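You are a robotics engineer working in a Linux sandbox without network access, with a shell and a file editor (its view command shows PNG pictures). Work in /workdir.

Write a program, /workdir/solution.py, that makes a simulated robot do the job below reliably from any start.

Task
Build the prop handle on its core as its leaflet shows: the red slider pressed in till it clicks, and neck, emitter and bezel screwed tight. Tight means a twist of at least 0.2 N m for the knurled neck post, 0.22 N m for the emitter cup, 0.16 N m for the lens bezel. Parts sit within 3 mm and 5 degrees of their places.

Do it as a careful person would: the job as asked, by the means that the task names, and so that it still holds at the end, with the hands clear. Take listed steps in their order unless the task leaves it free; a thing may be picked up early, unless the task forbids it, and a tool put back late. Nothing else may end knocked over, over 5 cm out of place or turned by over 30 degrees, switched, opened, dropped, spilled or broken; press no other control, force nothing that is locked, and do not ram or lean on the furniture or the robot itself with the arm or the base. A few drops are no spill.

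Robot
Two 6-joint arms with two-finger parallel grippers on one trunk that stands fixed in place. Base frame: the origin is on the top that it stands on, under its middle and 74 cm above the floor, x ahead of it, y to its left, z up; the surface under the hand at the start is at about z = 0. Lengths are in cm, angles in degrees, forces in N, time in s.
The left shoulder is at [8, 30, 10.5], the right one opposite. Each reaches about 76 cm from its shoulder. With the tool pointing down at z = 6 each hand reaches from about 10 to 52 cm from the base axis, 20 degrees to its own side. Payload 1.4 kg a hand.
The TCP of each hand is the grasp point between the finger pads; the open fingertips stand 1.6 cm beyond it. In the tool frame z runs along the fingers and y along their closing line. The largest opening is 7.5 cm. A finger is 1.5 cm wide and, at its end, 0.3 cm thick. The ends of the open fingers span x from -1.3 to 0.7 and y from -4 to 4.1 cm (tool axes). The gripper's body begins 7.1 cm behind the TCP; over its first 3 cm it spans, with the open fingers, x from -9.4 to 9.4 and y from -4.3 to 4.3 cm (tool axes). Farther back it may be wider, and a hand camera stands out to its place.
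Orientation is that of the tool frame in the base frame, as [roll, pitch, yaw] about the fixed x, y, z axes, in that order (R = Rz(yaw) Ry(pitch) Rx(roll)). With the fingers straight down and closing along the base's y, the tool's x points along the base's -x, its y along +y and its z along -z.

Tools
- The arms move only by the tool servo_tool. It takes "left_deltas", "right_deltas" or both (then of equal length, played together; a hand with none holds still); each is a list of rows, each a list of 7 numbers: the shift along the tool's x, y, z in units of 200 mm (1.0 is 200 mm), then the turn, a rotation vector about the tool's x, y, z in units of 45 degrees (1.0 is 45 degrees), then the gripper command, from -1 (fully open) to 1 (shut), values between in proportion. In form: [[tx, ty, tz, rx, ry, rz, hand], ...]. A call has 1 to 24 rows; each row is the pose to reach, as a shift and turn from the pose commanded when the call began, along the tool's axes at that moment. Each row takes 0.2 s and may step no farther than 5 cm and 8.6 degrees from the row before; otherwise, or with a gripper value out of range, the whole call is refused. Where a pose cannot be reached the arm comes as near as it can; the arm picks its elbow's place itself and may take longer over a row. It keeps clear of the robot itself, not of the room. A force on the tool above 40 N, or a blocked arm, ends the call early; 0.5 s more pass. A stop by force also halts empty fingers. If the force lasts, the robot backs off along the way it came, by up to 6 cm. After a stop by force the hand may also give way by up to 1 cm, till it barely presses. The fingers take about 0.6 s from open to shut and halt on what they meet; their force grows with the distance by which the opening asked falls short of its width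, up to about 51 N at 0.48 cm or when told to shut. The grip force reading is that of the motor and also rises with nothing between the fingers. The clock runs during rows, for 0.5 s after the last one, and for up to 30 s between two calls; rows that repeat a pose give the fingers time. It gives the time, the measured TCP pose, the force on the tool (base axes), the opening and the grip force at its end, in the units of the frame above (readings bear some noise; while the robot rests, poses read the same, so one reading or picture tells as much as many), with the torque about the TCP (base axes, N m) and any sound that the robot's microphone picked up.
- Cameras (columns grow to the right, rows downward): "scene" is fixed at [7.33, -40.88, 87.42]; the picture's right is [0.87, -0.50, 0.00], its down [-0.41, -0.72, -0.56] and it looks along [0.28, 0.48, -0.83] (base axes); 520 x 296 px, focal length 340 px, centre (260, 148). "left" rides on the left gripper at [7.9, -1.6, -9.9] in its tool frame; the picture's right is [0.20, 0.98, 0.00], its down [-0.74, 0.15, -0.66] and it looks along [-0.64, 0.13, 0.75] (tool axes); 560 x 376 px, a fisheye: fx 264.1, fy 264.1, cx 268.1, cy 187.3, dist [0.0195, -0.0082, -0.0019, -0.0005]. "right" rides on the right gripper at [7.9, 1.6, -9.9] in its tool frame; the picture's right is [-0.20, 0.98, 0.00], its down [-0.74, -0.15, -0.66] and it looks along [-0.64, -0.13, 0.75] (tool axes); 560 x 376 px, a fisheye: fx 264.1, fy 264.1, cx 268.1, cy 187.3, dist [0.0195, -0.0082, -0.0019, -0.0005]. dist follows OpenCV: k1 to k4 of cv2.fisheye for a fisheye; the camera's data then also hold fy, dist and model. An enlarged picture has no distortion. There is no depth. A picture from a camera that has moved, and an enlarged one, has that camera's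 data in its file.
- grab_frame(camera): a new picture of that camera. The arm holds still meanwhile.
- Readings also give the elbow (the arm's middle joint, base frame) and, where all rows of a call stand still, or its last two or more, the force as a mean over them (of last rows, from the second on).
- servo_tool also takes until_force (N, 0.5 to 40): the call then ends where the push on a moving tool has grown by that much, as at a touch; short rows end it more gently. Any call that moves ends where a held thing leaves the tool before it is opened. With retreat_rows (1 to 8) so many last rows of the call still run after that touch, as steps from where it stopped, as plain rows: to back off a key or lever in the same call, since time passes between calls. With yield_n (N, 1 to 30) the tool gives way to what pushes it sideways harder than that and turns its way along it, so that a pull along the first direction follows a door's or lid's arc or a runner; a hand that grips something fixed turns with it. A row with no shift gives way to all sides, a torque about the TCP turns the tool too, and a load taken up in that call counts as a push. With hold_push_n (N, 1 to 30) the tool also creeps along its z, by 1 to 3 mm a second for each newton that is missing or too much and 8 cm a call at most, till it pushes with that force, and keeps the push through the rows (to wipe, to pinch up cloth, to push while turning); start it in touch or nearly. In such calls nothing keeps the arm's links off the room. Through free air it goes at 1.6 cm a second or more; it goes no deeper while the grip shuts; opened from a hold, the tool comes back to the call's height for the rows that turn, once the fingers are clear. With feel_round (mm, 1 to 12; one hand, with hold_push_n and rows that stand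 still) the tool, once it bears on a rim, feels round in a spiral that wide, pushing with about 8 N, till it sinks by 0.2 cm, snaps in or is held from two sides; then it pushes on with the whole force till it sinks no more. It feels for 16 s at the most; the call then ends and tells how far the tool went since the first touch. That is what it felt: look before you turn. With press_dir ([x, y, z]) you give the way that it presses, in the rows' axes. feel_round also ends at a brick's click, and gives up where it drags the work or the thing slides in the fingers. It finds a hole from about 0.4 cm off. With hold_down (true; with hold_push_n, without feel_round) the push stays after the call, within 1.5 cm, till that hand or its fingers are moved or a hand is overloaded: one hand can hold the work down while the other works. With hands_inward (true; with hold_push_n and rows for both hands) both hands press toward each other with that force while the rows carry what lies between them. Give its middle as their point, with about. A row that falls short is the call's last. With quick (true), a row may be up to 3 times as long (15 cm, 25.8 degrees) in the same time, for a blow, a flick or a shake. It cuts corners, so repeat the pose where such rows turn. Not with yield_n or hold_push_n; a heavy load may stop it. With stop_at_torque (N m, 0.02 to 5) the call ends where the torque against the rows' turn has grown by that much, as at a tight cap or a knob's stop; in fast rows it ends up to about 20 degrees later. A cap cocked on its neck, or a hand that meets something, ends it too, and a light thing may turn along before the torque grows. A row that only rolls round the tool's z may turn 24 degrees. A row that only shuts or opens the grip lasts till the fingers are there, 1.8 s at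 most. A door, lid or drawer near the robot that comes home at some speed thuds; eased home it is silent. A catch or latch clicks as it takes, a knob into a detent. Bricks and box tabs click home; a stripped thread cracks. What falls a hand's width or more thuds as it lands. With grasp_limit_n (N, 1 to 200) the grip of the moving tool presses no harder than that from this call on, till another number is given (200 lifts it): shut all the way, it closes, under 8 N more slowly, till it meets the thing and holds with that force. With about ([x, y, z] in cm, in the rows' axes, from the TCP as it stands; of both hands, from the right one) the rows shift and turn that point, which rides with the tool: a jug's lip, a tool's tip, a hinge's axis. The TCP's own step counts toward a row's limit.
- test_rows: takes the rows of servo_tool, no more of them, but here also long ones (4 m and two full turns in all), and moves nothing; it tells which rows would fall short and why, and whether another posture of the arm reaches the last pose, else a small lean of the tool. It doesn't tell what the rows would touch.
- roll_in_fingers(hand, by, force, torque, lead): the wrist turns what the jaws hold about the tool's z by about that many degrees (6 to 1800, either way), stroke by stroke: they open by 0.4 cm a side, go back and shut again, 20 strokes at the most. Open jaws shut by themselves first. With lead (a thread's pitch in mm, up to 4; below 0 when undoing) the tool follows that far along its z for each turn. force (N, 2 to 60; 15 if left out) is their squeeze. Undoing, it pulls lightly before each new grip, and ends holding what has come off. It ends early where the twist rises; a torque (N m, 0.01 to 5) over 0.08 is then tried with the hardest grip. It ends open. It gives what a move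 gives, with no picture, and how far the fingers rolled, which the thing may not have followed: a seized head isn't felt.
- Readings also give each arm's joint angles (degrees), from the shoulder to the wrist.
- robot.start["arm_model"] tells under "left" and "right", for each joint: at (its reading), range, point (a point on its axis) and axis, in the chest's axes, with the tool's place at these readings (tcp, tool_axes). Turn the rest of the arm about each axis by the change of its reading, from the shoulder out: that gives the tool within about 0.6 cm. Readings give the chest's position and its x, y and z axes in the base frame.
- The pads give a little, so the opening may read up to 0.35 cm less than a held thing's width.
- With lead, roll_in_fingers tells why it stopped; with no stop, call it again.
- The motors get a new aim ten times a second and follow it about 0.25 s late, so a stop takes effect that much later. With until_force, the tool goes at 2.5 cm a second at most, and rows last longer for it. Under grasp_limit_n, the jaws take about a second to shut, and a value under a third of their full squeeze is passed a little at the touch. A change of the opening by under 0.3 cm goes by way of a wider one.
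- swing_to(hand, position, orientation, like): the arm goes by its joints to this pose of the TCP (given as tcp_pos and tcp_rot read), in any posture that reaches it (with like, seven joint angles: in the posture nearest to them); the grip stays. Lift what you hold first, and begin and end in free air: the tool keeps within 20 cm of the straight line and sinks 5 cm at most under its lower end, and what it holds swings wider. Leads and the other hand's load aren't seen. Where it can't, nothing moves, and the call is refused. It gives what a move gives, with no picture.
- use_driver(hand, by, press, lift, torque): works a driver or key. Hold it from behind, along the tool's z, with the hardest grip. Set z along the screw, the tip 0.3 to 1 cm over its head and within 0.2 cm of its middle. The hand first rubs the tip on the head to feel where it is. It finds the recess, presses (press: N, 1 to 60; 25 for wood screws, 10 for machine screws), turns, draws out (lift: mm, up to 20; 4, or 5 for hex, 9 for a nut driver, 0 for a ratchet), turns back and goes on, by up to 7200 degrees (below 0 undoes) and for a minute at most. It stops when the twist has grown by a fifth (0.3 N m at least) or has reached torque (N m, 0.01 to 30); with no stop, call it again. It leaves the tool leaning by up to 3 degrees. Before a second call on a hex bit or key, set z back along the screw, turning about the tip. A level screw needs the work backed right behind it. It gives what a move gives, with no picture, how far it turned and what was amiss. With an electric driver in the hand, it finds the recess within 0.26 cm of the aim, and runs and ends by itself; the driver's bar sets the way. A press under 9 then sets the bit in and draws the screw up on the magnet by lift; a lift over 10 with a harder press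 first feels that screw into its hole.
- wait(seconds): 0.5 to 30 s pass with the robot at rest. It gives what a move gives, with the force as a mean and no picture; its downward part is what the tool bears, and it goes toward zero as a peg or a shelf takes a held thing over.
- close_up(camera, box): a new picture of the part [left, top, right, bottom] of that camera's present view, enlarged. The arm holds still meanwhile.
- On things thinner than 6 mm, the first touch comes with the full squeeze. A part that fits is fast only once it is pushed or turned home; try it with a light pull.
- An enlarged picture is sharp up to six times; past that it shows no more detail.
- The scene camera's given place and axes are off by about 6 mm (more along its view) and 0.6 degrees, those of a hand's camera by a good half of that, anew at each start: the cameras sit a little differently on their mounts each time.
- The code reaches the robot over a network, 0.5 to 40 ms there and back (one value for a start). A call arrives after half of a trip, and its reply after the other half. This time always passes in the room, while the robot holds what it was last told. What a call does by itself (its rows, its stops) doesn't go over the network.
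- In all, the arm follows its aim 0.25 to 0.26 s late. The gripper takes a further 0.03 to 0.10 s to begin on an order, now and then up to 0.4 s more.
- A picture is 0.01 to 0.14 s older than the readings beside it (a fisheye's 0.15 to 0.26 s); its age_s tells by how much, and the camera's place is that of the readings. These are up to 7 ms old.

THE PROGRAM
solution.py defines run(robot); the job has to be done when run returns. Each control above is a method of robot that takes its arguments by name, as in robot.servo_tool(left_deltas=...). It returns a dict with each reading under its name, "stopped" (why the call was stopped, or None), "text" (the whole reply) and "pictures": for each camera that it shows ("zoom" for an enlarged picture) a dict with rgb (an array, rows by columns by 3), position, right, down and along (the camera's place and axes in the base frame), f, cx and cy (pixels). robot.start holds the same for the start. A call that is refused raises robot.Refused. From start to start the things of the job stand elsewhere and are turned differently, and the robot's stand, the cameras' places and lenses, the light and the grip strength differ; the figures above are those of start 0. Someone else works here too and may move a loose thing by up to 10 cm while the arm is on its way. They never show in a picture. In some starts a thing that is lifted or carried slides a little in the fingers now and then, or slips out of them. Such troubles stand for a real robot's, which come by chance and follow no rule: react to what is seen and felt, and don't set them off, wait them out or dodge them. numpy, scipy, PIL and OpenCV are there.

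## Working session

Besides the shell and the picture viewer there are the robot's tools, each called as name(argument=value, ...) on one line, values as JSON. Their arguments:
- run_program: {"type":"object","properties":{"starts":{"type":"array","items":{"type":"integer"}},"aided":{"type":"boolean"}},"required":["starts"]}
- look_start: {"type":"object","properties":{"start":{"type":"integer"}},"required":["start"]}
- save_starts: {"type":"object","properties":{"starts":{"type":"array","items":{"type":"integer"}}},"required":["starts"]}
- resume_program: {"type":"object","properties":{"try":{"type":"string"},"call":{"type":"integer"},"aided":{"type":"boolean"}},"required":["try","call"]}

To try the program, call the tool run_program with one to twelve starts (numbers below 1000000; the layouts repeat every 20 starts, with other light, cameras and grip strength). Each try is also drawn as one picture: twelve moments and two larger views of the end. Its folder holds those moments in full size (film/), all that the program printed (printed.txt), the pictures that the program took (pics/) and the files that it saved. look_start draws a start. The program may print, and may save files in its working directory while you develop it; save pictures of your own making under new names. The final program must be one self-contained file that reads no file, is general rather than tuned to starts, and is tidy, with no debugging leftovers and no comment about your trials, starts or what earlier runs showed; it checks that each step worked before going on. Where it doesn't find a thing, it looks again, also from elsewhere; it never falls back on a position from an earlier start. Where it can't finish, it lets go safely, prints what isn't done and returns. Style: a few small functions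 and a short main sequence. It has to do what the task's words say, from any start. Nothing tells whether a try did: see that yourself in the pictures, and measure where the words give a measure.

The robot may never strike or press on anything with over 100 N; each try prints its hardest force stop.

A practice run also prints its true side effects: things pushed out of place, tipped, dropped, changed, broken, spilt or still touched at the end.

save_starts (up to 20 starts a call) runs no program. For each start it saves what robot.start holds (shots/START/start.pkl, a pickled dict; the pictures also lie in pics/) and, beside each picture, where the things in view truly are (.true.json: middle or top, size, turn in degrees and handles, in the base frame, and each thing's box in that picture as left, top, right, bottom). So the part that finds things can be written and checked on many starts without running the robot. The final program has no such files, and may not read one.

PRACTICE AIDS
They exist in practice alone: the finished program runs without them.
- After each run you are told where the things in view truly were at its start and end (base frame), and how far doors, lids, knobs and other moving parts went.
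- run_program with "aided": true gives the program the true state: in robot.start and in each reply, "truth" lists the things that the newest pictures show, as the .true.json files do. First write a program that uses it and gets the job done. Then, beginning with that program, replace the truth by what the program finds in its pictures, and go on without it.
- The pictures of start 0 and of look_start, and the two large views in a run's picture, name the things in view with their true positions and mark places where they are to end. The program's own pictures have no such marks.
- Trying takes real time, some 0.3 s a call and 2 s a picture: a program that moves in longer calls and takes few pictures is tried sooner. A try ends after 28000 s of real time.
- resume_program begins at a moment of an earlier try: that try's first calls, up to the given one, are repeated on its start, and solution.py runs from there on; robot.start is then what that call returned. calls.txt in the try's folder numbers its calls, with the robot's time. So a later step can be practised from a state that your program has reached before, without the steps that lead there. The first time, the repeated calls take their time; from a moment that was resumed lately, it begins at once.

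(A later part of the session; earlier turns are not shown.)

```bash
cd /workdir; for s in 116 119; do echo --- $s; awk '/MOUNT belt/,/MOUNT collar/' runs/042_start$s/trace.txt | grep -v "fit .* belt ring s=0.[0-5]" | grep -v "bodies\|grab_frame" | cut -c1-230 | awk 'BEGIN{n=0} /fit .* belt ring/{n++; if(n>3) next} !/fit/{n=0} {print}' | head -90; done
```

```text
--- 116
[41] MOUNT belt ring 93.1 cpu 46 wall 158
[41] CHOOSE belt ring left heading -54 lean 40 cpu 0.3
[42] servo_tool r 21  t 127.8 p [26.12, -31.49, 17.16] F [0.6, 0.3, 0.9] M [-0.02, 0.03, -0.02] gap 7.49 0.1 |  
[42] TRAVEL right [ 26. -32.  17.] 0 cpu 0.3
[42] PICK belt ring left [34.4   9.59  2.25] tilt 0 heading -54 slant 40 lean 40
[43] servo_tool l 24  t 133.4 p [34.06, 10.92, 6.82] F [-1.1, -0.2, 1.2] M [0.04, 0.02, 0.03] gap 5.0 0.0 |  
[43] TRAVEL left [33.98 10.16  7.09] -54 cpu 0.2
[45] fit 22 belt ring s=0.66 x=[-0.    0.01  0.11] [-0.04 -0.24  0.03] cpu 0.2
[46] servo_tool l 3  t 135.7 p [34.1, 10.53, 3.94] F [-0.5, 0.4, 0.2] M [-0.01, 0.03, 0.05] gap 5.0 0.1 |  
[47] servo_tool l 4 {'until_force': 8} t 137.0 p [34.07, 10.6, 2.66] F [-0.1, 0.4, 1.2] M [0.03, 0.06, -0.01] gap 5.0 0.0 |  
[48] servo_tool l 2  t 137.9 p [34.06, 10.59, 2.65] F [-0.1, 0.6, 1.1] M [0.01, 0.01, 0.01] gap 5.0 0.1 |  
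[49] servo_tool l 1 {'grasp_limit_n': 200} t 138.8 p [34.02, 10.58, 2.58] F [0.2, -1.2, 0.0] M [0.02, -0.01, 0.0] gap 3.25 54.2 |  
[50] servo_tool l 3  t 140.0 p [34.02, 10.52, 4.24] F [0.3, 0.5, -1.8] M [-0.02, -0.03, -0.01] gap 3.25 54.0 |  
[51] servo_tool l 3  t 141.1 p [34.06, 10.53, 8.17] F [0.5, -0.3, -1.4] M [-0.01, 0.01, -0.01] gap 3.25 54.0 |  
[52] servo_tool l 20  t 146.5 p [33.24, -0.12, 22.36] F [-0.9, 1.2, -1.8] M [0.02, -0.09, 0.04] gap 3.25 53.9 |  
[52] TRAVEL left [33.14 -0.76 22.56] -52 cpu 0.9
[53] servo_tool r 24  t 152.2 p [22.71, -9.46, 28.25] F [0.3, -0.2, 0.8] M [-0.01, 0.03, 0.05] gap 7.49 0.1 |  
[54] servo_tool r 5  t 153.7 p [21.13, -7.68, 29.25] F [0.6, 0.2, -0.5] M [-0.02, 0.04, 0.02] gap 7.49 0.0 |  
[54] TRAVEL right [21.47 -8.34 29.05] 30 cpu 0.3
[55] servo_tool l 4  t 155.2 p [33.21, -0.05, 20.33] F [0.8, -1.2, 0.1] M [0.05, -0.03, -0.02] gap 3.25 53.8 |  
[56] servo_tool l 2  t 156.1 p [33.21, -0.05, 20.32] F [1.5, -1.0, 1.1] M [0.04, -0.02, 0.0] gap 3.25 53.9 |  
[57] fit 23 core s=0.68 x=[0.14 0.08 0.  ] [ 0.11 -0.12  0.06] cpu 0.1
[58] fit 25 core s=0.64 x=[ 0.01 -0.04  0.02] [ 0.01 -0.03 -0.04] cpu 0.1
[58] MEASURE belt ring seen 2 change [-0.22 -0.02  0.09] [-0.75  0.12  0.88] at [-0.26  0.08 19.66] tilt 0.6 
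[59] servo_tool l 2  t 157.8 p [33.42, -0.21, 20.0] F [-0.7, -0.2, -0.2] M [-0.01, 0.04, -0.03] gap 3.25 54.1 |  
[60] servo_tool l 2  t 158.7 p [33.48, -0.15, 19.92] F [0.2, -0.1, 1.4] M [0.01, 0.01, 0.0] gap 3.25 54.0 |  
[61] servo_tool l 2  t 159.6 p [33.5, -0.13, 19.97] F [-0.8, -0.3, -0.4] M [-0.01, 0.01, 0.02] gap 3.25 53.2 |  
[62] servo_tool l 2  t 160.5 p [33.49, -0.13, 19.97] F [0.4, -0.2, -0.1] M [0.0, -0.01, -0.02] gap 3.25 54.6 |  
[63] fit 27 core s=0.73 x=[0.01 0.05 0.  ] [ 0.08 -0.05  0.02] cpu 0.1
[63] fit 28 belt ring s=0.61 x=[0.05 0.04 0.02] [ 0.15  0.35 -0.03] cpu 0.2
[64] fit 29 core s=0.65 x=[-0.   -0.03  0.02] [-0.05 -0.05 -0.02] cpu 0.1
[64] MEASURE belt ring seen 2 change [0.02 0.06 0.03] [ 0.05  0.17 -0.22] at [ 0.02  0.04 19.33] tilt 0.1 
[65] servo_tool l 2  t 162.2 p [33.49, -0.13, 19.97] F [0.5, -0.5, -0.4] M [-0.01, 0.02, 0.01] gap 3.25 54.2 |  
[66] servo_tool l 2  t 163.1 p [33.46, -0.17, 19.99] F [0.5, 1.1, -0.8] M [0.0, 0.01, 0.0] gap 3.25 53.7 |  
[67] servo_tool l 10 {'until_force': 5} t 165.6 p [33.57, -0.32, 18.29] F [0.1, 0.0, 2.5] M [-0.03, -0.01, -0.01] gap 3.25 53.9 |  
[68] servo_tool l 15 {'until_force': 5} t 169.2 p [33.4, -0.3, 11.12] F [-0.7, -0.2, 0.2] M [-0.01, 0.03, -0.01] gap 3.25 54.0 |  
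[68] DOWN belt ring [-0.02 -0.09  6.91] (np.float64(6.650000000000026), 0.3)
[69] servo_tool l 1  t 170.1 p [33.44, -0.28, 11.05] F [0.1, 1.3, -0.2] M [-0.01, 0.0, -0.01] gap 4.44 0.0 |  
[70] servo_tool l 7  t 172.1 p [30.86, 3.2, 13.54] F [0.5, -0.4, 0.8] M [0.01, 0.0, 0.02] gap 4.44 0.1 |  
[71] fit 32 belt ring s=0.67 x=[-0.02  0.05  0.01] [ 0.1  -0.18  2.35] cpu 0.2
[71] fit 33 belt ring s=0.77 x=[-0.02  0.05  0.02] [ 0.07 -0.18  0.93] cpu 0.2
[71] fit 34 belt ring s=0.77 x=[-0.02  0.05  0.02] [ 0.08 -0.18 -2.03] cpu 0.2
[73] servo_tool l 13  t 211.2 p [26.67, 7.74, 12.54] F [0.7, -0.4, 0.9] M [-0.01, 0.01, 0.01] gap 7.48 0.0 |  
[73] TRAVEL left [26.53  7.08 12.85] -50 cpu 0.1
[74] fit 274 belt ring s=0.70 x=[-0.01  0.04  0.01] [ 0.04 -0.05  3.57] cpu 0.2
[74] fit 275 belt ring s=0.71 x=[-0.01  0.04  0.01] [ 0.04 -0.05  0.6 ] cpu 0.2
[74] fit 276 belt ring s=0.71 x=[-0.01  0.04  0.01] [ 0.04 -0.05 -2.34] cpu 0.2
[75] servo_tool r 23  t 238.7 p [22.66, -9.5, 14.34] F [-0.4, 1.0, 0.3] M [-0.04, 0.02, 0.0] gap 7.49 0.0 |  
[75] TRAVEL right [ 22.87 -10.34  13.85] 40 cpu 0.2
[76] fit 395 belt ring s=0.60 x=[-0.03  0.01  0.02] [-0.04 -0.08 -0.67] cpu 0.2
[76] fit 396 belt ring s=0.63 x=[-0.03  0.01  0.02] [-0.05 -0.1   0.11] cpu 0.2
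[76] fit 397 belt ring s=0.63 x=[-0.03  0.01  0.02] [-0.03 -0.1  -2.78] cpu 0.2
[76] SAY Mishap: the belt ring does not sit on the stack as it should.
[76] CHOOSE belt ring left heading -48 lean 55 cpu 0.2
[77] servo_tool r 24  t 265.8 p [26.26, -31.58, 17.1] F [-0.2, 1.1, -1.5] M [-0.02, -0.04, -0.01] gap 7.49 0.1 |  
[77] TRAVEL right [ 26. -32.  17.] 0 cpu 0.5
[77] PICK belt ring left [33.58 -1.3   3.87] tilt 0 heading -48 slant 55 lean 55
[78] servo_tool l 12  t 268.9 p [33.22, 0.13, 8.86] F [-1.2, 1.0, 0.4] M [0.03, 0.0, -0.01] gap 4.99 0.1 |  
[78] TRAVEL left [32.96 -0.64  9.18] -48 cpu 0.1
[80] servo_tool l 3  t 270.8 p [33.28, -0.3, 6.11] F [-0.3, 0.7, 0.9] M [0.07, 0.02, -0.03] gap 4.99 0.0 |  
[81] servo_tool l 4 {'until_force': 8} t 272.1 p [33.15, -0.18, 4.76] F [-0.3, 1.0, -0.2] M [0.01, 0.03, 0.0] gap 4.99 0.2 |  
[82] servo_tool l 2  t 273.0 p [33.1, -0.12, 4.72] F [0.9, 0.2, 0.8] M [0.0, -0.01, 0.04] gap 4.99 0.0 |  
[83] servo_tool l 1 {'grasp_limit_n': 200} t 274.0 p [33.11, -0.12, 4.72] F [-0.3, 0.5, 0.7] M [0.01, 0.0, 0.0] gap 3.24 54.3 |  
[84] servo_tool r 24  t 279.9 p [23.32, -9.98, 14.55] F [0.8, -0.2, 1.7] M [-0.01, 0.01, 0.03] gap 7.49 0.0 |  
[85] servo_tool r 6  t 281.6 p [21.24, -7.55, 13.97] F [0.2, 0.5, 1.6] M [0.0, 0.0, 0.03] gap 7.49 0.0 |  
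[85] TRAVEL right [21.47 -8.34 13.62] 30 cpu 0.6
[86] servo_tool l 1 {'until_force': 5} t 282.4 p [33.19, -0.05, 4.69] F [-1.0, 1.1, 0.1] M [0.01, 0.02, 0.02] gap 3.24 54.5 |  
[86] DOWN belt ring [-0.07 -0.   -0.01] (np.float64(0.016355370542479708), 0.3)
[87] servo_tool l 1  t 283.3 p [33.25, -0.11, 4.72] F [-1.5, 1.0, 0.1] M [0.01, 0.04, 0.0] gap 4.44 0.1 |  
[88] servo_tool l 7  t 285.2 p [30.54, 3.41, 7.21] F [0.6, 0.1, 0.3] M [-0.02, 0.0, -0.01] gap 4.44 0.0 |  
[89] fit 518 belt ring s=0.60 x=[-0.05 -0.    0.01] [ 0.11 -0.07 -2.52] cpu 0.2
[89] fit 636 belt ring s=0.60 x=[-0.05 -0.01  0.01] [ 0.09 -0.07  3.3 ] cpu 0.2
[89] SEAT belt ring 2.3 
[89] MOUNT collar 285.2 cpu 153 wall 417
--- 119
[45] MOUNT belt ring 125.0 cpu 52 wall 172
[45] CHOOSE belt ring left heading -54 lean 40 cpu 0.3
[45] PICK belt ring left [34.32  9.24  2.25] tilt 0 heading -54 slant 40 lean 40
[46] servo_tool l 19  t 140.9 p [33.84, 9.78, 7.7] F [-0.2, -0.9, 0.2] M [-0.02, 0.01, -0.02] gap 5.0 0.0 |  
[46] TRAVEL left [33.91  9.81  7.09] -54 cpu 0.2
[48] fit 24 belt ring s=0.69 x=[-0.04  0.03  0.08] [ 0.06 -0.21  0.09] cpu 0.3
[49] servo_tool l 3  t 143.1 p [33.87, 10.1, 5.09] F [-0.2, -0.2, 0.5] M [0.03, 0.02, 0.01] gap 5.0 0.1 |  
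[50] servo_tool l 4 {'until_force': 8} t 144.4 p [34.03, 9.88, 3.69] F [-0.1, 0.8, -0.4] M [-0.02, -0.01, 0.02] gap 5.0 0.0 |  
[51] servo_tool l 2  t 145.3 p [33.94, 9.83, 3.64] F [1.4, 0.3, -0.5] M [0.02, -0.03, -0.02] gap 5.0 0.0 |  
[52] servo_tool l 1 {'grasp_limit_n': 200} t 146.8 p [33.89, 9.77, 3.69] F [0.3, 0.4, 0.1] M [-0.02, -0.03, 0.01] gap 3.26 55.0 |  
[53] servo_tool l 4  t 148.1 p [33.87, 9.72, 5.41] F [0.3, -0.3, -1.3] M [-0.03, -0.03, 0.02] gap 3.26 54.6 |  
[54] servo_tool l 3  t 149.2 p [33.95, 9.82, 9.45] F [-0.9, 0.4, -1.0] M [-0.01, -0.02, 0.08] gap 3.26 55.0 |  
[55] servo_tool l 21  t 154.8 p [32.98, -1.15, 23.74] F [1.2, -1.2, 0.6] M [0.03, 0.0, -0.06] gap 3.26 54.8 |  
[55] TRAVEL left [33.09 -1.13 22.58] -52 cpu 0.9
[56] servo_tool r 24  t 160.6 p [21.69, -7.82, 28.98] F [0.5, 0.4, 0.2] M [-0.01, 0.03, 0.0] gap 7.49 0.1 |  
[57] servo_tool r 2  t 161.5 p [21.69, -7.82, 28.98] F [-0.5, -0.2, 0.0] M [-0.04, 0.0, 0.02] gap 7.49 0.1 |  
[57] TRAVEL right [21.4  -8.69 29.05] 30 cpu 0.4
[58] servo_tool l 4  t 163.0 p [32.78, -1.15, 21.55] F [0.8, -0.5, -0.6] M [0.02, 0.02, 0.02] gap 3.26 54.8 |  
[59] servo_tool l 2  t 163.9 p [32.78, -1.15, 21.55] F [1.1, -0.4, 0.1] M [0.02, 0.02, 0.0] gap 3.26 54.4 |  
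[60] fit 25 core s=0.59 x=[0.1  0.04 0.02] [ 0.03 -0.09  0.05] cpu 0.1
[60] fit 26 belt ring s=0.65 x=[-0.21  0.07  0.11] [-0.58  0.97  0.51] cpu 0.2
[61] fit 27 core s=0.66 x=[ 0.03 -0.07 -0.01] [-0.06 -0.03 -0.06] cpu 0.1
[61] MEASURE belt ring seen 2 change [-0.2   0.07  0.11] [-0.79  0.45  0.54] at [-0.29  0.1  19.73] tilt 0.8 
[62] servo_tool l 2  t 165.5 p [33.02, -1.28, 21.28] F [-1.0, -0.5, 0.9] M [0.02, 0.0, 0.0] gap 3.26 55.0 |  
[63] servo_tool l 2  t 166.4 p [33.03, -1.23, 21.14] F [-0.3, -0.5, -1.0] M [0.0, -0.03, -0.01] gap 3.26 54.5 |  
[64] servo_tool l 2  t 167.3 p [33.03, -1.23, 21.14] F [0.0, 1.4, -1.3] M [-0.01, 0.0, 0.04] gap 3.26 54.5 |  
[65] fit 29 core s=0.66 x=[ 0.08  0.03 -0.01] [ 0.02 -0.02  0.04] cpu 0.1
[65] fit 30 belt ring s=0.67 x=[-0.02 -0.01  0.03] [0.22 0.49 0.02] cpu 0.2
[66] fit 31 core s=0.61 x=[ 0.01 -0.05  0.  ] [-0.03 -0.02 -0.04] cpu 0.1
[66] MEASURE belt ring seen 2 change [-0.02  0.    0.04] [-0.05  0.08  0.07] at [-0.07  0.03 19.37] tilt 0.3 
[67] servo_tool l 2  t 168.9 p [33.04, -1.18, 21.08] F [-0.2, -0.2, -0.2] M [-0.03, 0.01, 0.01] gap 3.26 55.4 |  
[68] servo_tool l 2  t 169.9 p [33.07, -1.25, 21.06] F [1.6, -1.4, 1.1] M [0.01, 0.01, 0.0] gap 3.26 54.1 |  
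[69] servo_tool l 2  t 170.8 p [33.05, -1.36, 21.11] F [0.5, 0.2, -0.5] M [0.02, 0.02, -0.01] gap 3.26 54.6 |  
[70] servo_tool l 2  t 171.7 p [33.11, -1.29, 21.13] F [0.2, -0.7, 0.1] M [0.0, -0.01, -0.02] gap 3.26 55.4 |  
[71] servo_tool l 10 {'until_force': 5} t 174.2 p [33.33, -1.34, 19.45] F [-1.9, 1.4, 0.4] M [0.04, -0.01, -0.01] gap 3.26 54.5 |  
[72] servo_tool l 15 {'until_force': 5} t 175.2 p [33.36, -1.46, 19.43] F [-1.2, 0.4, -1.2] M [-0.01, 0.01, -0.02] gap 3.26 54.9 | stopped in row 2 (left hand): the force on the tool changed by as much as was asked; the commanded 
[73] servo_tool l 2  t 176.2 p [33.13, -1.24, 20.04] F [-0.1, 0.5, -1.5] M [0.01, -0.01, -0.02] gap 3.26 55.1 |  
[74] servo_tool l 2  t 177.1 p [33.14, -1.24, 20.04] F [-0.2, 0.6, -0.6] M [0.0, 0.01, -0.01] gap 3.26 55.0 |  
[75] fit 33 core s=0.63 x=[ 0.01  0.15 -0.01] [-0.05  0.16  0.08] cpu 0.1
[75] fit 34 belt ring s=0.65 x=[ 0.06 -0.14  0.01] [ 0.31  0.21 -0.13] cpu 0.2
[76] fit 35 core s=0.65 x=[ 0.04 -0.01 -0.  ] [-0.04 -0.04 -0.03] cpu 0.1
[76] MEASURE belt ring seen 2 change [-0.03 -0.04  0.03] [-0.03 -0.08 -0.28] at [ 0.02 -0.03 18.23] tilt 0.5 
[77] servo_tool l 2  t 178.7 p [33.06, -1.21, 19.72] F [0.0, -0.4, 1.6] M [0.0, 0.0, 0.0] gap 3.26 54.3 |  
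[78] servo_tool l 2  t 179.6 p [33.13, -1.14, 19.71] F [1.2, -1.0, -0.1] M [0.03, 0.03, 0.01] gap 3.26 54.8 |  
[79] servo_tool l 2  t 180.5 p [33.13, -1.16, 19.67] F [0.0, -0.3, 0.0] M [0.02, -0.01, 0.02] gap 3.26 54.8 |  
[80] servo_tool l 2  t 181.4 p [33.14, -1.16, 19.67] F [-1.2, 0.5, 0.5] M [0.06, 0.03, 0.02] gap 3.26 55.2 |  
[81] servo_tool l 10 {'until_force': 6} t 184.0 p [33.02, -1.37, 17.55] F [0.4, -0.6, 1.4] M [0.02, -0.01, -0.01] gap 3.26 54.3 |  
[82] servo_tool l 12 {'until_force': 6} t 186.9 p [33.02, -1.4, 11.91] F [-0.4, 0.7, -0.3] M [-0.01, 0.01, -0.01] gap 3.26 54.6 |  
[82] DOWN belt ring [-0.07 -0.05  6.56] (np.float64(6.650000000000026), 0.3)
[83] servo_tool l 1  t 187.8 p [33.11, -1.45, 11.93] F [0.1, 0.3, 0.3] M [0.05, -0.03, 0.07] gap 4.46 0.1 |  
[84] servo_tool l 7  t 189.8 p [30.43, 1.98, 14.26] F [0.3, -1.0, 0.4] M [-0.02, 0.01, 0.0] gap 4.46 0.0 |  
[85] fit 38 belt ring s=0.68 x=[-0.05  0.04  0.01] [-0.13 -0.15  0.71] cpu 0.2
[85] fit 39 belt ring s=0.69 x=[-0.05  0.04  0.01] [-0.11 -0.16  0.02] cpu 0.2
[85] fit 40 belt ring s=0.69 x=[-0.05  0.04  0.01] [-0.1  -0.16 -1.71] cpu 0.2
[87] servo_tool l 12  t 227.9 p [26.24, 6.66, 13.67] F [0.7, 0.4, 0.9] M [0.04, -0.01, -0.01] gap 7.47 0.1 |  
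[87] TRAVEL left [26.45  6.73 12.85] -50 cpu 0.1
[88] fit 280 belt ring s=0.62 x=[-0.03  0.02  0.  ] [-0.04  0.01  0.13] cpu 0.2
[88] fit 281 belt ring s=0.62 x=[-0.03  0.02  0.  ] [-0.03  0.01 -0.43] cpu 0.1
[88] fit 282 belt ring s=0.72 x=[-0.03  0.02  0.  ] [-0.02  0.01  4.06] cpu 0.2
[89] servo_tool r 23  t 254.2 p [22.95, -9.72, 13.95] F [0.2, 0.2, 0.4] M [-0.01, 0.03, -0.03] gap 7.49 0.1 |  
[89] TRAVEL right [ 22.8  -10.69  13.85] 40 cpu 0.2
[90] fit 404 belt ring s=0.61 x=[-0.05  0.02  0.01] [-0.01 -0.11  1.34] cpu 0.2
[90] fit 405 belt ring s=0.61 x=[-0.05  0.02  0.01] [ 0.01 -0.1  -1.57] cpu 0.2
[90] fit 406 belt ring s=0.62 x=[-0.05  0.02  0.01] [ 0.03 -0.09 -4.48] cpu 0.2
[90] SAY Mishap: the belt ring does not sit on the stack as it should.
[90] CHOOSE belt ring left heading -42 lean 55 cpu 0.2
[91] servo_tool r 23  t 279.7 p [26.32, -31.14, 16.86] F [1.5, 0.5, -0.1] M [-0.03, -0.01, 0.0] gap 7.49 0.1 |  
[91] TRAVEL right [ 26. -32.  17.] 0 cpu 0.4
[91] PICK belt ring left [33.47 -1.65  3.86] tilt 0 heading -42 slant 55 lean 55
[92] servo_tool l 13  t 282.9 p [32.54, -1.05, 10.36] F [-1.2, 1.3, 0.2] M [0.01, -0.01, -0.03] gap 4.99 0.0 |  
[92] TRAVEL left [32.79 -1.06  9.17] -42 cpu 0.1
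[94] servo_tool l 3  t 284.8 p [32.5, -1.21, 7.56] F [0.1, 0.5, 1.3] M [0.05, 0.01, 0.0] gap 4.99 0.0 |  
[95] servo_tool l 4 {'until_force': 8} t 286.2 p [32.41, -1.2, 6.23] F [-0.8, 1.3, 0.4] M [0.04, 0.04, 0.0] gap 4.99 0.1 |  
[96] servo_tool l 2  t 287.1 p [32.46, -1.27, 6.2] F [0.3, 0.3, -0.9] M [0.03, -0.04, 0.01] gap 4.99 0.0 |  
[97] servo_tool l 1 {'grasp_limit_n': 200} t 288.1 p [32.49, -1.24, 6.21] F [-0.7, -0.3, 0.0] M [-0.01, -0.02, 0.0] gap 3.21 54.5 |  
[98] servo_tool r 24  t 293.9 p [22.72, -8.99, 14.5] F [-0.6, 0.6, 0.0] M [0.01, 0.02, 0.02] gap 7.49 0.0 |  
[99] servo_tool r 5  t 295.5 p [21.43, -7.8, 13.77] F [0.1, -1.0, 0.1] M [-0.03, 0.0, 0.01] gap 7.49 0.1 |  
[99] TRAVEL right [21.4  -8.69 13.61] 30 cpu 0.6
[100] servo_tool l 2 {'until_force': 5} t 296.7 p [32.69, -1.2, 6.19] F [0.4, 1.3, 2.1] M [0.04, 0.03, 0.01] gap 3.21 54.9 | stopped in row 2 (left hand): the force on the tool changed by as much as was asked; the commanded pose n
[100] DOWN belt ring [-0.08 -0.13 -0.03] (np.float64(0.006538695703400155), 0.3)
[101] servo_tool l 1  t 297.6 p [32.73, -1.15, 6.22] F [0.1, -1.0, 0.0] M [-0.03, -0.01, -0.03] gap 4.42 0.1 |  
[102] servo_tool l 7  t 299.6 p [29.92, 2.29, 8.84] F [0.8, -1.4, 0.1] M [0.0, -0.01, -0.03] gap 4.42 0.1 |  
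[103] fit 523 belt ring s=0.67 x=[ 0.   -0.02  0.01] [0.05 0.02 2.47] cpu 0.2
[103] fit 524 belt ring s=0.67 x=[ 0.   -0.02  0.01] [ 0.05  0.02 -0.42] cpu 0.2
[103] fit 525 belt ring s=0.66 x=[ 0.   -0.02  0.01] [ 0.06  0.03 -3.35] cpu 0.2
[103] SEAT belt ring 4.5 
[103] MOUNT collar 299.6 cpu 158 wall 424
```

```bash
cd /workdir; grep -n "left the tool\|slipped from\|have missed" runs/0[2-4]*/trace.txt | grep -v "test drop" | cut -c1-230 | head -60; grep -l "hand on the robot\|on the robot" runs/*/trace.txt; grep -h "on the robot" runs/*/trace.txt | cut -c1-260
```

```text
runs/027_start22/trace.txt:321:[227] servo_tool l 24  t 377.1 p [24.62, 9.75, 16.26] F [0.5, -1.4, 0.8] M [0.02, -0.01, -0.02] gap 0.01 38.1 | stopped in row 13 (left hand): the held thing left the tool; the commanded pose is now 
runs/028_start24/trace.txt:498:[357] servo_tool l 18  t 615.5 p [40.28, 13.49, 17.19] F [1.1, -0.7, 0.2] M [0.0, 0.01, -0.01] gap 0.0 43.9 | stopped in row 10 (left hand): the held thing left the tool; the commanded pose is now th
runs/028_start35/trace.txt:348:[245] servo_tool l 24  t 465.6 p [35.55, 19.07, 15.28] F [1.2, -0.5, 0.2] M [-0.04, 0.05, 0.05] gap 0.01 42.9 | stopped in row 8 (left hand): the held thing left the tool; the commanded pose is now t
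runs/031_start53/trace.txt:503:[338] SAY Mishap: the fingers have missed the housing.
runs/032_start40/trace.txt:1276:[759] SAY Mishap: the fingers have missed the lens.
runs/032_start49/trace.txt:1636:[1011] servo_tool l 24  t 1787.7 p [20.03, -6.78, 17.95] F [0.5, -0.1, 0.4] M [0.01, 0.02, -0.02] gap 0.01 38.2 | stopped in row 11 (left hand): the held thing left the tool; the commanded pose is n
runs/032_start49/trace.txt:1637:[1011] SAY Mishap: the left arm was stopped on its way: stopped in row 11 (left hand): the held thing left the tool; the commanded pose is now the measured one.
runs/033_start61/trace.txt:706:[395] SAY Mishap: the fingers have missed the housing.
runs/039_start88/trace.txt:589:[313] servo_tool l 21  t 519.3 p [34.94, 9.5, 15.88] F [1.2, -0.4, 1.5] M [0.0, 0.02, 0.04] gap 0.01 38.3 | stopped in row 11 (left hand): the held thing left the tool; the commanded pose is now the 
runs/039_start88/trace.txt:590:[313] SAY Mishap: the left arm was stopped on its way: stopped in row 11 (left hand): the held thing left the tool; the commanded pose is now the measured one.
runs/042_start102/trace.txt:312:[129] servo_tool l 24  t 273.4 p [23.7, 9.03, 15.45] F [0.4, -0.7, 0.7] M [0.0, 0.02, 0.0] gap 0.0 36.5 | stopped in row 11 (left hand): the held thing left the tool; the commanded pose is now the m
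runs/042_start102/trace.txt:313:[129] SAY Mishap: the left arm was stopped on its way: stopped in row 11 (left hand): the held thing left the tool; the commanded pose is now the measured one.
runs/042_start116/trace.txt:842:[160] SAY Mishap: the brass spacer has slipped from the fingers.
runs/042_start116/trace.txt:843:[161] servo_tool l 2  t 410.1 p [33.92, 32.41, 9.07] F [-0.4, -0.2, 0.4] M [-0.02, 0.01, -0.02] gap 0.0 38.1 | stopped in row 2 (left hand): the held thing left the tool; the commanded pose is now t
runs/042_start116/trace.txt:1855:[818] SAY Mishap: the fingers have missed the bezel.
runs/042_start117/trace.txt:826:[395] servo_tool r 2  t 699.7 p [25.93, -22.11, 9.15] F [-0.3, 0.7, 0.4] M [-0.02, 0.05, 0.0] gap 0.01 38.7 | stopped in row 2 (right hand): the held thing left the tool; the commanded pose is now t
runs/042_start117/trace.txt:827:[395] SAY Mishap: the copper ring has slipped from the fingers.
runs/042_start118/trace.txt:839:[402] SAY Mishap: the fingers have missed the neck.
runs/042_start118/trace.txt
[771] servo_tool l 4 {'until_force': 8} t 1321.7 p [19.27, 11.18, 2.89] F [0.3, 0.8, 8.3] M [0.96, 0.73, -0.17] gap 4.25 0.2 | stopped in row 3 (left hand): the force on the tool changed by as much as was asked (hand on the robot's body); the commanded pose no
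```

```bash
cd /workdir; sed -n 300,345p runs/042_start102/trace.txt | cut -c1-220; echo; sed -n 832,862p runs/042_start116/trace.txt | cut -c1-220; echo; sed -n 818,845p runs/042_start117/trace.txt | cut -c1-220; echo;  sed -n 1842,1885p runs/042_start116/trace.txt | cut -c1-220
```

```text
[119] CHOOSE leather ring left heading -54 lean 35 cpu 0.4
[119] PICK leather ring left [21.68 13.21  2.8 ] tilt 0 heading -54 slant 35 lean 35
[120] servo_tool l 18  t 262.6 p [21.15, 13.14, 7.78] F [-0.4, -1.3, 0.6] M [0.02, 0.0, -0.01] gap 4.93 0.1 |  
[120] TRAVEL left [21.31 13.72  7.8 ] -54 cpu 0.2
[121] fit 172 22 bodies s=0.72 x=[ 0.03 -0.01 -0.01] [-0.03  0.05  0.09] cpu 0.7
[122] fit 173 leather ring s=0.74 x=[-0.04  0.08  0.07] [ 0.19  0.1  -0.01] cpu 0.2
[123] servo_tool l 3  t 264.7 p [21.14, 13.49, 4.85] F [-0.9, 0.6, 0.6] M [0.04, 0.0, 0.02] gap 4.93 0.0 |  
[124] servo_tool l 4 {'until_force': 8} t 266.0 p [21.43, 13.58, 3.76] F [-0.3, -0.6, 0.5] M [0.03, 0.04, 0.01] gap 4.93 0.1 |  
[125] servo_tool l 2  t 267.0 p [21.38, 13.5, 3.55] F [0.0, 0.3, 1.0] M [-0.02, 0.03, 0.04] gap 4.93 0.0 |  
[126] servo_tool l 1 {'grasp_limit_n': 200} t 267.9 p [21.38, 13.5, 3.56] F [-0.3, 0.1, 0.1] M [-0.04, 0.02, -0.01] gap 3.22 53.2 |  
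[127] servo_tool l 4  t 269.3 p [21.44, 13.52, 5.21] F [0.0, -0.1, -0.5] M [-0.03, -0.02, 0.01] gap 3.22 52.7 |  
[128] servo_tool l 2  t 270.3 p [21.32, 13.48, 9.37] F [-0.4, 1.2, -1.1] M [0.0, -0.01, 0.02] gap 3.22 52.5 |  
[129] servo_tool l 24  t 273.4 p [23.7, 9.03, 15.45] F [0.4, -0.7, 0.7] M [0.0, 0.02, 0.0] gap 0.0 36.5 | stopped in row 11 (left hand): the held thing left the tool; the commanded pose is now the measured one heard: thu
[129] SAY Mishap: the left arm was stopped on its way: stopped in row 11 (left hand): the held thing left the tool; the commanded pose is now the measured one.
[130] servo_tool l 1  t 274.3 p [23.72, 9.01, 15.42] F [-1.0, 0.1, -0.7] M [0.04, -0.01, 0.0] gap 1.19 0.1 |  
[131] servo_tool l 7  t 276.3 p [21.3, 12.57, 18.0] F [-0.8, -0.8, -2.0] M [0.0, -0.04, 0.01] gap 1.19 0.0 |  
[132] servo_tool l 10  t 278.9 p [18.94, 16.43, 14.22] F [-0.1, -0.7, 1.2] M [-0.03, -0.03, -0.01] gap 7.47 0.1 |  
[132] TRAVEL left [18.92 16.58 14.  ] -59 cpu 0.1
[133] fit 174 21 bodies s=0.71 x=[ 0.04 -0.03 -0.01] [-0.1  -0.09  0.05] cpu 0.7
[134] RECOGNISE leather ring [23.62 10.11  1.3 ] (array([23.01, 10.89,  2.58]), 14) cpu 7.7
[134] CHOOSE leather ring left heading -43 lean 55 cpu 0.4
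[135] servo_tool r 24  t 294.8 p [26.0, -27.7, 19.06] F [0.3, 1.1, 1.2] M [-0.05, 0.03, -0.04] gap 7.48 0.1 |  
[136] servo_tool r 6  t 296.6 p [25.91, -32.6, 16.98] F [-0.6, -0.2, 0.4] M [0.02, -0.04, 0.02] gap 7.48 0.0 |  
[136] TRAVEL right [ 26. -32.  17.] 0 cpu 0.3
[136] PICK leather ring left [23.01 10.89  2.58] tilt 14 heading -43 slant 43 lean 55
[137] servo_tool l 23  t 302.0 p [22.22, 10.82, 7.17] F [-0.8, -0.4, 0.7] M [0.0, -0.01, 0.01] gap 4.91 0.0 |  
[137] TRAVEL left [22.05 10.91  7.45] -43 cpu 0.2
[138] fit 175 22 bodies s=0.64 x=[0.01 0.01 0.04] [0.02 0.13 0.06] cpu 0.8
[139] RECOGNISE leather ring [23.01 10.89  2.58] (array([22.93, 10.9 ,  2.43]), 14) cpu 8.4
[140] servo_tool l 3  t 312.5 p [22.43, 11.04, 4.19] F [0.8, -1.2, 0.8] M [0.03, 0.01, 0.01] gap 4.91 0.0 |  
[141] servo_tool l 4 {'until_force': 8} t 313.9 p [22.38, 11.2, 2.79] F [0.2, 0.2, 0.2] M [0.02, 0.02, -0.01] gap 4.91 0.0 |  
[142] servo_tool l 2  t 314.8 p [22.5, 11.28, 2.75] F [-0.6, 0.0, -0.7] M [-0.01, 0.04, 0.02] gap 4.91 0.1 |  
[143] servo_tool l 2  t 315.8 p [22.5, 10.95, 2.93] F [1.1, 0.2, -0.6] M [-0.03, 0.03, 0.01] gap 4.91 0.2 |  
[144] servo_tool l 2  t 316.8 p [22.49, 10.94, 3.01] F [0.5, 0.3, -0.6] M [0.0, -0.02, -0.02] gap 4.91 0.1 |  
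[145] servo_tool l 2  t 317.7 p [22.53, 11.16, 3.05] F [-0.1, 0.6, -1.1] M [-0.02, -0.03, 0.01] gap 4.91 0.0 |  
[146] servo_tool l 1 {'grasp_limit_n': 200} t 319.2 p [22.57, 11.17, 3.05] F [0.4, -0.3, 0.0] M [-0.01, 0.0, 0.01] gap 3.4 53.2 |  
[147] servo_tool l 4  t 320.5 p [22.58, 11.16, 4.92] F [0.0, -0.1, -1.5] M [-0.06, -0.02, 0.04] gap 3.39 53.0 |  
[148] servo_tool l 2  t 321.5 p [22.61, 11.3, 8.9] F [0.5, 0.7, -0.5] M [-0.03, -0.01, 0.0] gap 3.39 52.6 |  
[149] servo_tool l 17  t 325.9 p [28.68, -4.69, 22.96] F [-0.7, 1.1, -0.4] M [0.01, 0.0, 0.0] gap 3.4 52.8 |  
[149] TRAVEL left [28.19 -4.46 23.14] -57 cpu 0.4
[150] servo_tool r 24  t 331.7 p [20.83, -17.89, 25.54] F [0.0, -0.6, -2.2] M [0.03, 0.0, 0.01] gap 7.48 0.1 |  
[151] servo_tool r 10  t 334.3 p [16.63, -12.75, 28.95] F [0.5, 0.6, -0.5] M [0.02, 0.01, -0.01] gap 7.48 0.1 |  
[151] TRAVEL right [ 16.55 -12.22  29.05] 30 cpu 0.5
[152] servo_tool l 4  t 335.9 p [28.66, -4.75, 20.8] F [-0.1, -1.4, 0.4] M [0.04, 0.03, 0.03] gap 3.39 52.7 |  
[153] servo_tool l 2  t 336.9 p [28.66, -4.75, 20.79] F [0.1, -1.0, 0.7] M [0.01, 0.01, 0.01] gap 3.39 52.6 |  
[154] fit 176 3 bodies s=0.47 x=[0.01 0.04 0.07] [-0.04 -0.04  0.02] cpu 0.2

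[152] servo_tool l 1  t 401.4 p [33.87, 32.28, 6.68] F [1.0, 0.6, -0.1] M [0.02, 0.03, -0.01] gap 5.03 0.0 |  
[152] TRAVEL left [33.73 31.87  7.09] 18 cpu 0.5
[153] fit 661 22 bodies s=0.71 x=[ 0.03  0.02 -0.  ] [ 0.06 -0.05 -0.04] cpu 0.5
[154] fit 662 brass spacer s=0.75 x=[0.   0.02 0.04] [ 0.11 -0.32 -0.  ] cpu 0.2
[155] servo_tool l 3  t 403.4 p [33.88, 32.36, 3.91] F [-0.2, 0.0, 0.9] M [0.02, 0.02, 0.01] gap 5.03 0.0 |  
[156] servo_tool l 4 {'until_force': 8} t 404.7 p [33.83, 32.36, 2.55] F [0.1, 0.1, 0.4] M [-0.02, 0.02, 0.0] gap 5.03 0.0 |  
[157] servo_tool l 2  t 405.6 p [33.83, 32.36, 2.55] F [-0.1, -0.5, 0.7] M [0.0, 0.01, -0.03] gap 5.03 0.0 |  
[158] servo_tool l 1 {'grasp_limit_n': 200} t 407.1 p [33.84, 32.37, 2.52] F [0.4, -0.9, 0.0] M [0.0, -0.02, 0.03] gap 3.34 53.9 |  
[159] servo_tool l 3  t 408.2 p [33.85, 32.39, 4.21] F [-0.7, -0.4, -1.3] M [0.01, -0.01, -0.01] gap 3.34 53.6 |  
[160] servo_tool l 2  t 409.1 p [33.86, 32.42, 8.25] F [-0.4, -0.5, -1.5] M [-0.03, 0.01, 0.01] gap 2.36 0.0 |  
[160] SAY Mishap: the brass spacer has slipped from the fingers.
[161] servo_tool l 2  t 410.1 p [33.92, 32.41, 9.07] F [-0.4, -0.2, 0.4] M [-0.02, 0.01, -0.02] gap 0.0 38.1 | stopped in row 2 (left hand): the held thing left the tool; the commanded pose is now the measured one stoppe
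[161] CHOOSE brass spacer right heading 72 lean 45 cpu 0.5
[162] servo_tool r 20  t 418.0 p [26.12, -31.53, 17.04] F [0.7, 0.7, 0.6] M [0.0, 0.02, 0.05] gap 7.49 0.1 |  
[162] TRAVEL right [ 26. -32.  17.] 0 cpu 0.2
[163] servo_tool l 24  t 424.0 p [18.65, -1.0, 5.78] F [-0.4, 1.3, -0.4] M [-0.02, 0.01, 0.04] gap 0.0 37.9 |  
[164] servo_tool l 1  t 424.8 p [16.99, -1.63, 5.11] F [-0.5, 1.3, -0.1] M [0.02, 0.04, 0.0] gap 0.0 37.7 |  
[164] TRAVEL left [16.82 -2.45  5.4 ] -72 cpu 0.7
[165] servo_tool l 3  t 425.9 p [16.97, -1.75, 2.54] F [0.5, -0.2, 0.4] M [0.04, 0.01, -0.04] gap 0.0 38.1 |  
[166] servo_tool l 4 {'until_force': 4} t 427.4 p [16.92, -1.66, 1.66] F [0.3, 0.6, 3.1] M [0.02, 0.04, -0.02] gap 0.0 38.6 | stopped in row 4 (left hand): the force on the tool changed by as much as was asked; the comma
[167] servo_tool l 1  t 428.3 p [17.01, -1.67, 1.71] F [-0.4, 1.3, 0.9] M [0.01, 0.01, -0.01] gap 1.2 0.0 |  
[168] servo_tool l 3  t 429.6 p [17.04, -1.62, 5.18] F [0.2, -1.3, 0.9] M [-0.03, 0.0, -0.02] gap 1.2 0.1 |  
[168] SETDOWN [16.87 -2.37  5.29] cpu 4.2
[169] servo_tool l 17  t 433.7 p [16.62, 2.97, 14.07] F [-0.3, 1.0, -0.2] M [-0.02, 0.0, 0.05] gap 7.51 0.1 |  
[169] TRAVEL left [16.34  2.06 14.  ] -82 cpu 0.2
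[170] fit 663 21 bodies s=0.61 x=[ 0.01 -0.02  0.02] [-0.19 -0.06  0.08] cpu 0.6
[171] servo_tool l 24  t 441.2 p [27.86, 25.41, 16.83] F [-0.3, 0.0, -0.4] M [0.04, -0.02, -0.01] gap 7.51 0.0 |  
[172] servo_tool l 8  t 443.4 p [26.14, 32.26, 16.71] F [0.5, -0.5, 0.8] M [0.02, 0.0, 0.01] gap 7.51 0.0 |  
[172] TRAVEL left [26. 32. 17.] 0 cpu 0.3
[173] servo_tool r 24  t 449.0 p [17.88, -8.9, 14.79] F [-0.5, -2.4, -1.5] M [-0.01, 0.01, 0.01] gap 7.49 0.0 |  
[174] servo_tool r 7  t 450.9 p [14.0, -6.36, 14.17] F [-0.1, -0.7, -0.3] M [0.02, 0.02, 0.02] gap 7.49 0.3 |  

[387] TRAVEL right [ 24.91 -22.48   7.29] -18 cpu 0.3
[388] fit 397 22 bodies s=0.54 x=[-0.08 -0.01  0.1 ] [-0.06  0.09  0.27] cpu 0.6
[389] fit 398 copper ring s=0.74 x=[-0.02  0.05  0.06] [-0.14 -0.16 -0.  ] cpu 0.2
[390] servo_tool r 3  t 693.1 p [25.83, -21.96, 4.67] F [-1.3, -0.5, 0.2] M [0.0, 0.06, 0.0] gap 4.9 0.1 |  
[391] servo_tool r 4 {'until_force': 8} t 694.4 p [25.86, -21.98, 3.32] F [0.1, -0.2, 0.8] M [0.02, 0.03, -0.05] gap 4.9 0.0 |  
[392] servo_tool r 2  t 695.3 p [25.88, -22.03, 3.34] F [0.4, -0.2, 0.0] M [0.02, 0.04, 0.03] gap 4.9 0.1 |  
[393] servo_tool r 1 {'grasp_limit_n': 200} t 696.8 p [25.9, -22.07, 3.33] F [-0.1, 0.4, 1.3] M [0.0, 0.0, -0.01] gap 3.25 49.6 |  
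[394] servo_tool r 3  t 697.9 p [25.8, -22.13, 5.01] F [0.1, 1.3, -1.6] M [0.01, -0.01, -0.02] gap 3.25 49.6 |  
[395] servo_tool r 2  t 699.7 p [25.93, -22.11, 9.15] F [-0.3, 0.7, 0.4] M [-0.02, 0.05, 0.0] gap 0.01 38.7 | stopped in row 2 (right hand): the held thing left the tool; the commanded pose is now the measured one stoppe
[395] SAY Mishap: the copper ring has slipped from the fingers.
[396] servo_tool r 1  t 700.6 p [25.92, -22.11, 9.15] F [0.1, 0.6, 0.2] M [0.05, 0.03, 0.0] gap 1.18 0.1 |  
[397] servo_tool r 7  t 702.6 p [21.39, -20.69, 11.5] F [-0.2, -0.2, -0.6] M [0.03, 0.01, -0.01] gap 1.18 0.0 |  
[398] servo_tool r 23  t 710.0 p [17.49, -22.7, 14.19] F [-0.4, 0.1, -0.1] M [0.01, -0.03, 0.01] gap 7.51 0.0 |  
[398] TRAVEL right [ 16.58 -22.99  14.  ] 19 cpu 2.3
[399] fit 399 21 bodies s=0.63 x=[0.03 0.08 0.  ] [ 0.26 -0.19 -0.07] cpu 0.6
[400] RECOGNISE copper ring [ 27.39 -21.32   1.3 ] (array([ 25.47, -21.82,   2.82]), 54) cpu 8.1
[400] CHOOSE copper ring right heading 100 lean 30 cpu 0.3
[400] PICK copper ring right [ 25.47 -21.82   2.82] tilt 54 heading 100 slant 25 lean 30
[401] servo_tool r 23  t 727.1 p [25.17, -21.13, 7.61] F [-0.3, -0.1, 0.2] M [-0.03, 0.03, -0.05] gap 4.9 0.1 |  
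[401] TRAVEL right [ 24.41 -21.49   7.8 ] 100 cpu 1.2
[402] fit 400 22 bodies s=0.38 x=[-0.08 -0.12  0.05] [-0.13  0.06  0.01] cpu 0.6
[403] RECOGNISE copper ring [ 25.47 -21.82   2.82] (array([ 25.27, -22.06,   2.87]), 54) cpu 7.6
[404] servo_tool r 3  t 736.5 p [25.44, -21.07, 4.85] F [-0.4, -0.8, 0.4] M [-0.01, -0.02, -0.05] gap 4.9 0.0 |  
[405] servo_tool r 3 {'until_force': 8} t 737.6 p [25.68, -21.03, 3.62] F [0.3, 0.5, -0.2] M [-0.01, 0.04, 0.03] gap 4.9 0.1 |  
[406] servo_tool r 2  t 738.5 p [25.7, -20.99, 3.61] F [-0.2, -0.4, -0.4] M [0.03, 0.01, 0.03] gap 4.9 0.1 |  
[407] servo_tool r 2  t 739.4 p [25.73, -21.11, 3.63] F [-0.1, 0.6, 0.6] M [-0.02, 0.02, 0.02] gap 4.9 0.1 |  
[408] servo_tool r 1 {'grasp_limit_n': 200} t 740.8 p [25.76, -21.09, 3.66] F [-0.2, 0.1, 0.3] M [0.0, 0.0, 0.03] gap 3.23 49.8 |  
[409] servo_tool r 4  t 742.1 p [25.94, -21.14, 5.41] F [-0.1, 0.1, -2.6] M [-0.01, 0.0, 0.0] gap 3.23 49.8 |  

[808] CHOOSE bezel right heading 17 lean 45 cpu 0.4
[808] PICK bezel right [ 47.47 -13.42   2.55] tilt 0 heading 17 slant 45 lean 45
[809] servo_tool r 24  t 1615.6 p [46.27, -12.5, 9.41] F [-0.5, -0.5, 0.2] M [0.01, 0.01, -0.01] gap 5.82 0.1 |  
[810] servo_tool r 4  t 1616.9 p [46.63, -12.92, 8.34] F [0.4, 0.3, 1.0] M [-0.01, -0.01, -0.02] gap 5.82 0.0 |  
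[810] TRAVEL right [ 46.73 -13.65   7.88] 17 cpu 0.8
[811] fit 948 22 bodies s=0.84 x=[-0.04 -0.06 -0.04] [-0.09  0.11 -0.05] cpu 0.3
[812] RECOGNISE bezel [ 47.47 -13.42   2.55] (array([ 47.33, -13.5 ,   2.55]), 0) cpu 7.1
[813] servo_tool r 3  t 1625.5 p [46.68, -13.08, 5.4] F [-0.1, 0.1, 0.5] M [-0.03, 0.0, -0.02] gap 5.82 0.0 |  
[814] servo_tool r 4 {'until_force': 8} t 1626.8 p [46.66, -13.15, 4.05] F [-0.6, 0.0, 0.9] M [-0.02, -0.02, 0.01] gap 5.82 0.1 |  
[815] servo_tool r 2  t 1627.8 p [46.65, -13.16, 4.05] F [-1.1, 1.0, 1.3] M [0.0, 0.0, -0.03] gap 5.82 0.0 |  
[816] servo_tool r 1 {'grasp_limit_n': 200} t 1628.9 p [46.61, -13.25, 3.91] F [0.9, 1.2, -0.8] M [-0.02, -0.02, 0.0] gap 0.0 37.2 |  
[817] servo_tool r 1  t 1630.0 p [46.71, -13.21, 4.04] F [-1.0, -0.1, 1.0] M [0.01, 0.02, 0.01] gap 5.83 0.1 |  
[818] servo_tool r 3  t 1631.1 p [46.66, -13.27, 7.96] F [0.4, -0.3, -0.5] M [-0.02, 0.0, 0.03] gap 5.83 0.1 |  
[818] SAY Mishap: the fingers have missed the bezel.
[818] CHOOSE bezel right heading 17 lean 45 cpu 0.3
[819] servo_tool l 24  t 1637.0 p [28.37, 27.7, 21.47] F [0.1, 0.1, 1.0] M [0.04, 0.03, 0.01] gap 7.46 0.0 |  
[820] servo_tool l 7  t 1638.9 p [26.01, 32.42, 16.7] F [0.0, -0.6, 1.1] M [0.02, 0.0, 0.07] gap 7.46 0.0 |  
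[820] TRAVEL left [26. 32. 17.] 0 cpu 0.2
[820] PICK bezel right [ 47.33 -13.5    2.55] tilt 0 heading 17 slant 45 lean 45
[821] servo_tool r 4  t 1640.3 p [46.71, -13.21, 8.2] F [-0.3, 0.6, -1.1] M [0.01, 0.0, 0.04] gap 5.83 0.1 |  
[821] TRAVEL right [ 46.59 -13.72   7.88] 17 cpu 0.0
[822] fit 949 22 bodies s=0.13 x=[0. 0. 0.] [ 0.01 -0.01  0.  ] cpu 0.3
[823] RECOGNISE bezel [ 47.33 -13.5    2.55] None cpu 6.5
[823] SAY Mishap: the bezel is not where it was.
[824] servo_tool r 24  t 1652.9 p [43.74, -15.4, 13.44] F [1.7, 0.4, 1.1] M [-0.06, -0.02, -0.02] gap 7.5 0.0 |  
[825] servo_tool r 5  t 1654.4 p [43.07, -15.79, 14.05] F [-1.5, -0.5, -0.9] M [-0.07, -0.01, -0.03] gap 7.5 0.1 |  
[825] TRAVEL right [ 43.17 -16.23  14.  ] 33 cpu 0.3
[826] fit 950 21 bodies s=0.68 x=[ 0.02  0.01 -0.07] [-0.04 -0.04  0.01] cpu 0.4
[827] RECOGNISE bezel [45.1  -4.93  1.3 ] (array([44.73, -5.96,  2.55]), 0) cpu 6.8
[827] CHOOSE bezel right heading 19 lean 45 cpu 0.3
[827] PICK bezel right [44.73 -5.96  2.55] tilt 0 heading 19 slant 45 lean 45
[828] servo_tool r 24  t 1668.6 p [44.55, -6.47, 8.32] F [1.0, 0.9, -0.4] M [-0.02, -0.01, -0.01] gap 5.89 0.0 |  
[829] servo_tool r 6  t 1670.4 p [44.0, -5.63, 8.1] F [0.5, -0.4, 0.7] M [-0.01, 0.01, -0.03] gap 5.89 0.1 |  
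[829] TRAVEL right [43.99 -6.22  7.88] 19 cpu 0.2
[830] fit 951 22 bodies s=0.69 x=[-0.04  0.    0.01] [-0.02 -0.07  0.07] cpu 0.4
[831] RECOGNISE bezel [44.73 -5.96  2.55] (array([44.73, -5.94,  2.55]), 0) cpu 6.9
[832] servo_tool r 3  t 1678.8 p [43.88, -5.43, 5.45] F [-1.6, -0.4, -0.2] M [-0.01, 0.01, 0.0] gap 5.89 0.0 |  
[833] servo_tool r 4 {'until_force': 8} t 1680.2 p [43.85, -5.4, 4.13] F [-0.7, -1.2, -0.1] M [-0.01, 0.0, 0.04] gap 5.89 0.0 |  
[834] servo_tool r 2  t 1681.1 p [43.85, -5.36, 4.02] F [0.0, -0.1, 0.1] M [0.02, 0.0, 0.03] gap 5.89 0.1 |  
[835] servo_tool r 1 {'grasp_limit_n': 200} t 1682.5 p [43.86, -5.43, 4.04] F [-0.3, 0.1, -0.5] M [-0.01, 0.0, 0.05] gap 4.15 54.3 |  
[836] servo_tool r 3  t 1683.6 p [43.87, -5.46, 5.67] F [-0.1, 0.3, -1.9] M [0.04, -0.04, 0.0] gap 4.15 54.0 |  
[837] servo_tool r 2  t 1684.6 p [43.83, -5.55, 9.68] F [-0.1, -0.4, -0.7] M [-0.02, -0.03, 0.01] gap 4.15 54.2 |  
[838] servo_tool r 24  t 1691.6 p [33.53, -1.49, 33.84] F [1.3, 1.2, 1.4] M [0.01, -0.01, -0.05] gap 4.15 53.7 |  
[839] servo_tool r 1  t 1692.3 p [32.91, -1.43, 33.75] F [0.3, 0.0, -0.6] M [0.01, 0.01, 0.02] gap 4.15 53.5 |  
```

```bash
cd /workdir; grep -n "^771\b\|^ *771" runs/042_start118/calls.txt | cut -c1-900; grep "^\[771\]" runs/042_start118/trace.txt | cut -c1-700; ls runs/042_start118/pics | head -5; ls runs/042_start118/pics | wc -l; ls runs/042_start118/film
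```

```text
771:771 1321.7 s servo_tool
[771] servo_tool l 4 {'until_force': 8} t 1321.7 p [19.27, 11.18, 2.89] F [0.3, 0.8, 8.3] M [0.96, 0.73, -0.17] gap 4.25 0.2 | stopped in row 3 (left hand): the force on the tool changed by as much as was asked (hand on the robot's body); the commanded pose now lies on the row's line, as far along as the tool got left hand out of reach, approached as far as the arm can: row 3 (row 3: the arm would meet the robot's body; short by 0.3 cm and 0.0 degrees) stopped in row 3 (left hand): the force on the tool changed by as much as was asked (hand on the robot's body); the commanded pose now lies on the row's line, as far along as the tool got
000_left.json
000_left.png
000_right.json
000_right.png
000_scene.json
336
00_0s.png
01_42s.png
02_106s.png
03_164s.png
04_290s.png
05_398s.png
06_618s.png
07_847s.png
08_1043s.png
09_1221s.png
10_1501s.png
11_1637s.png
```

View /workdir/runs/042_start118/film.png

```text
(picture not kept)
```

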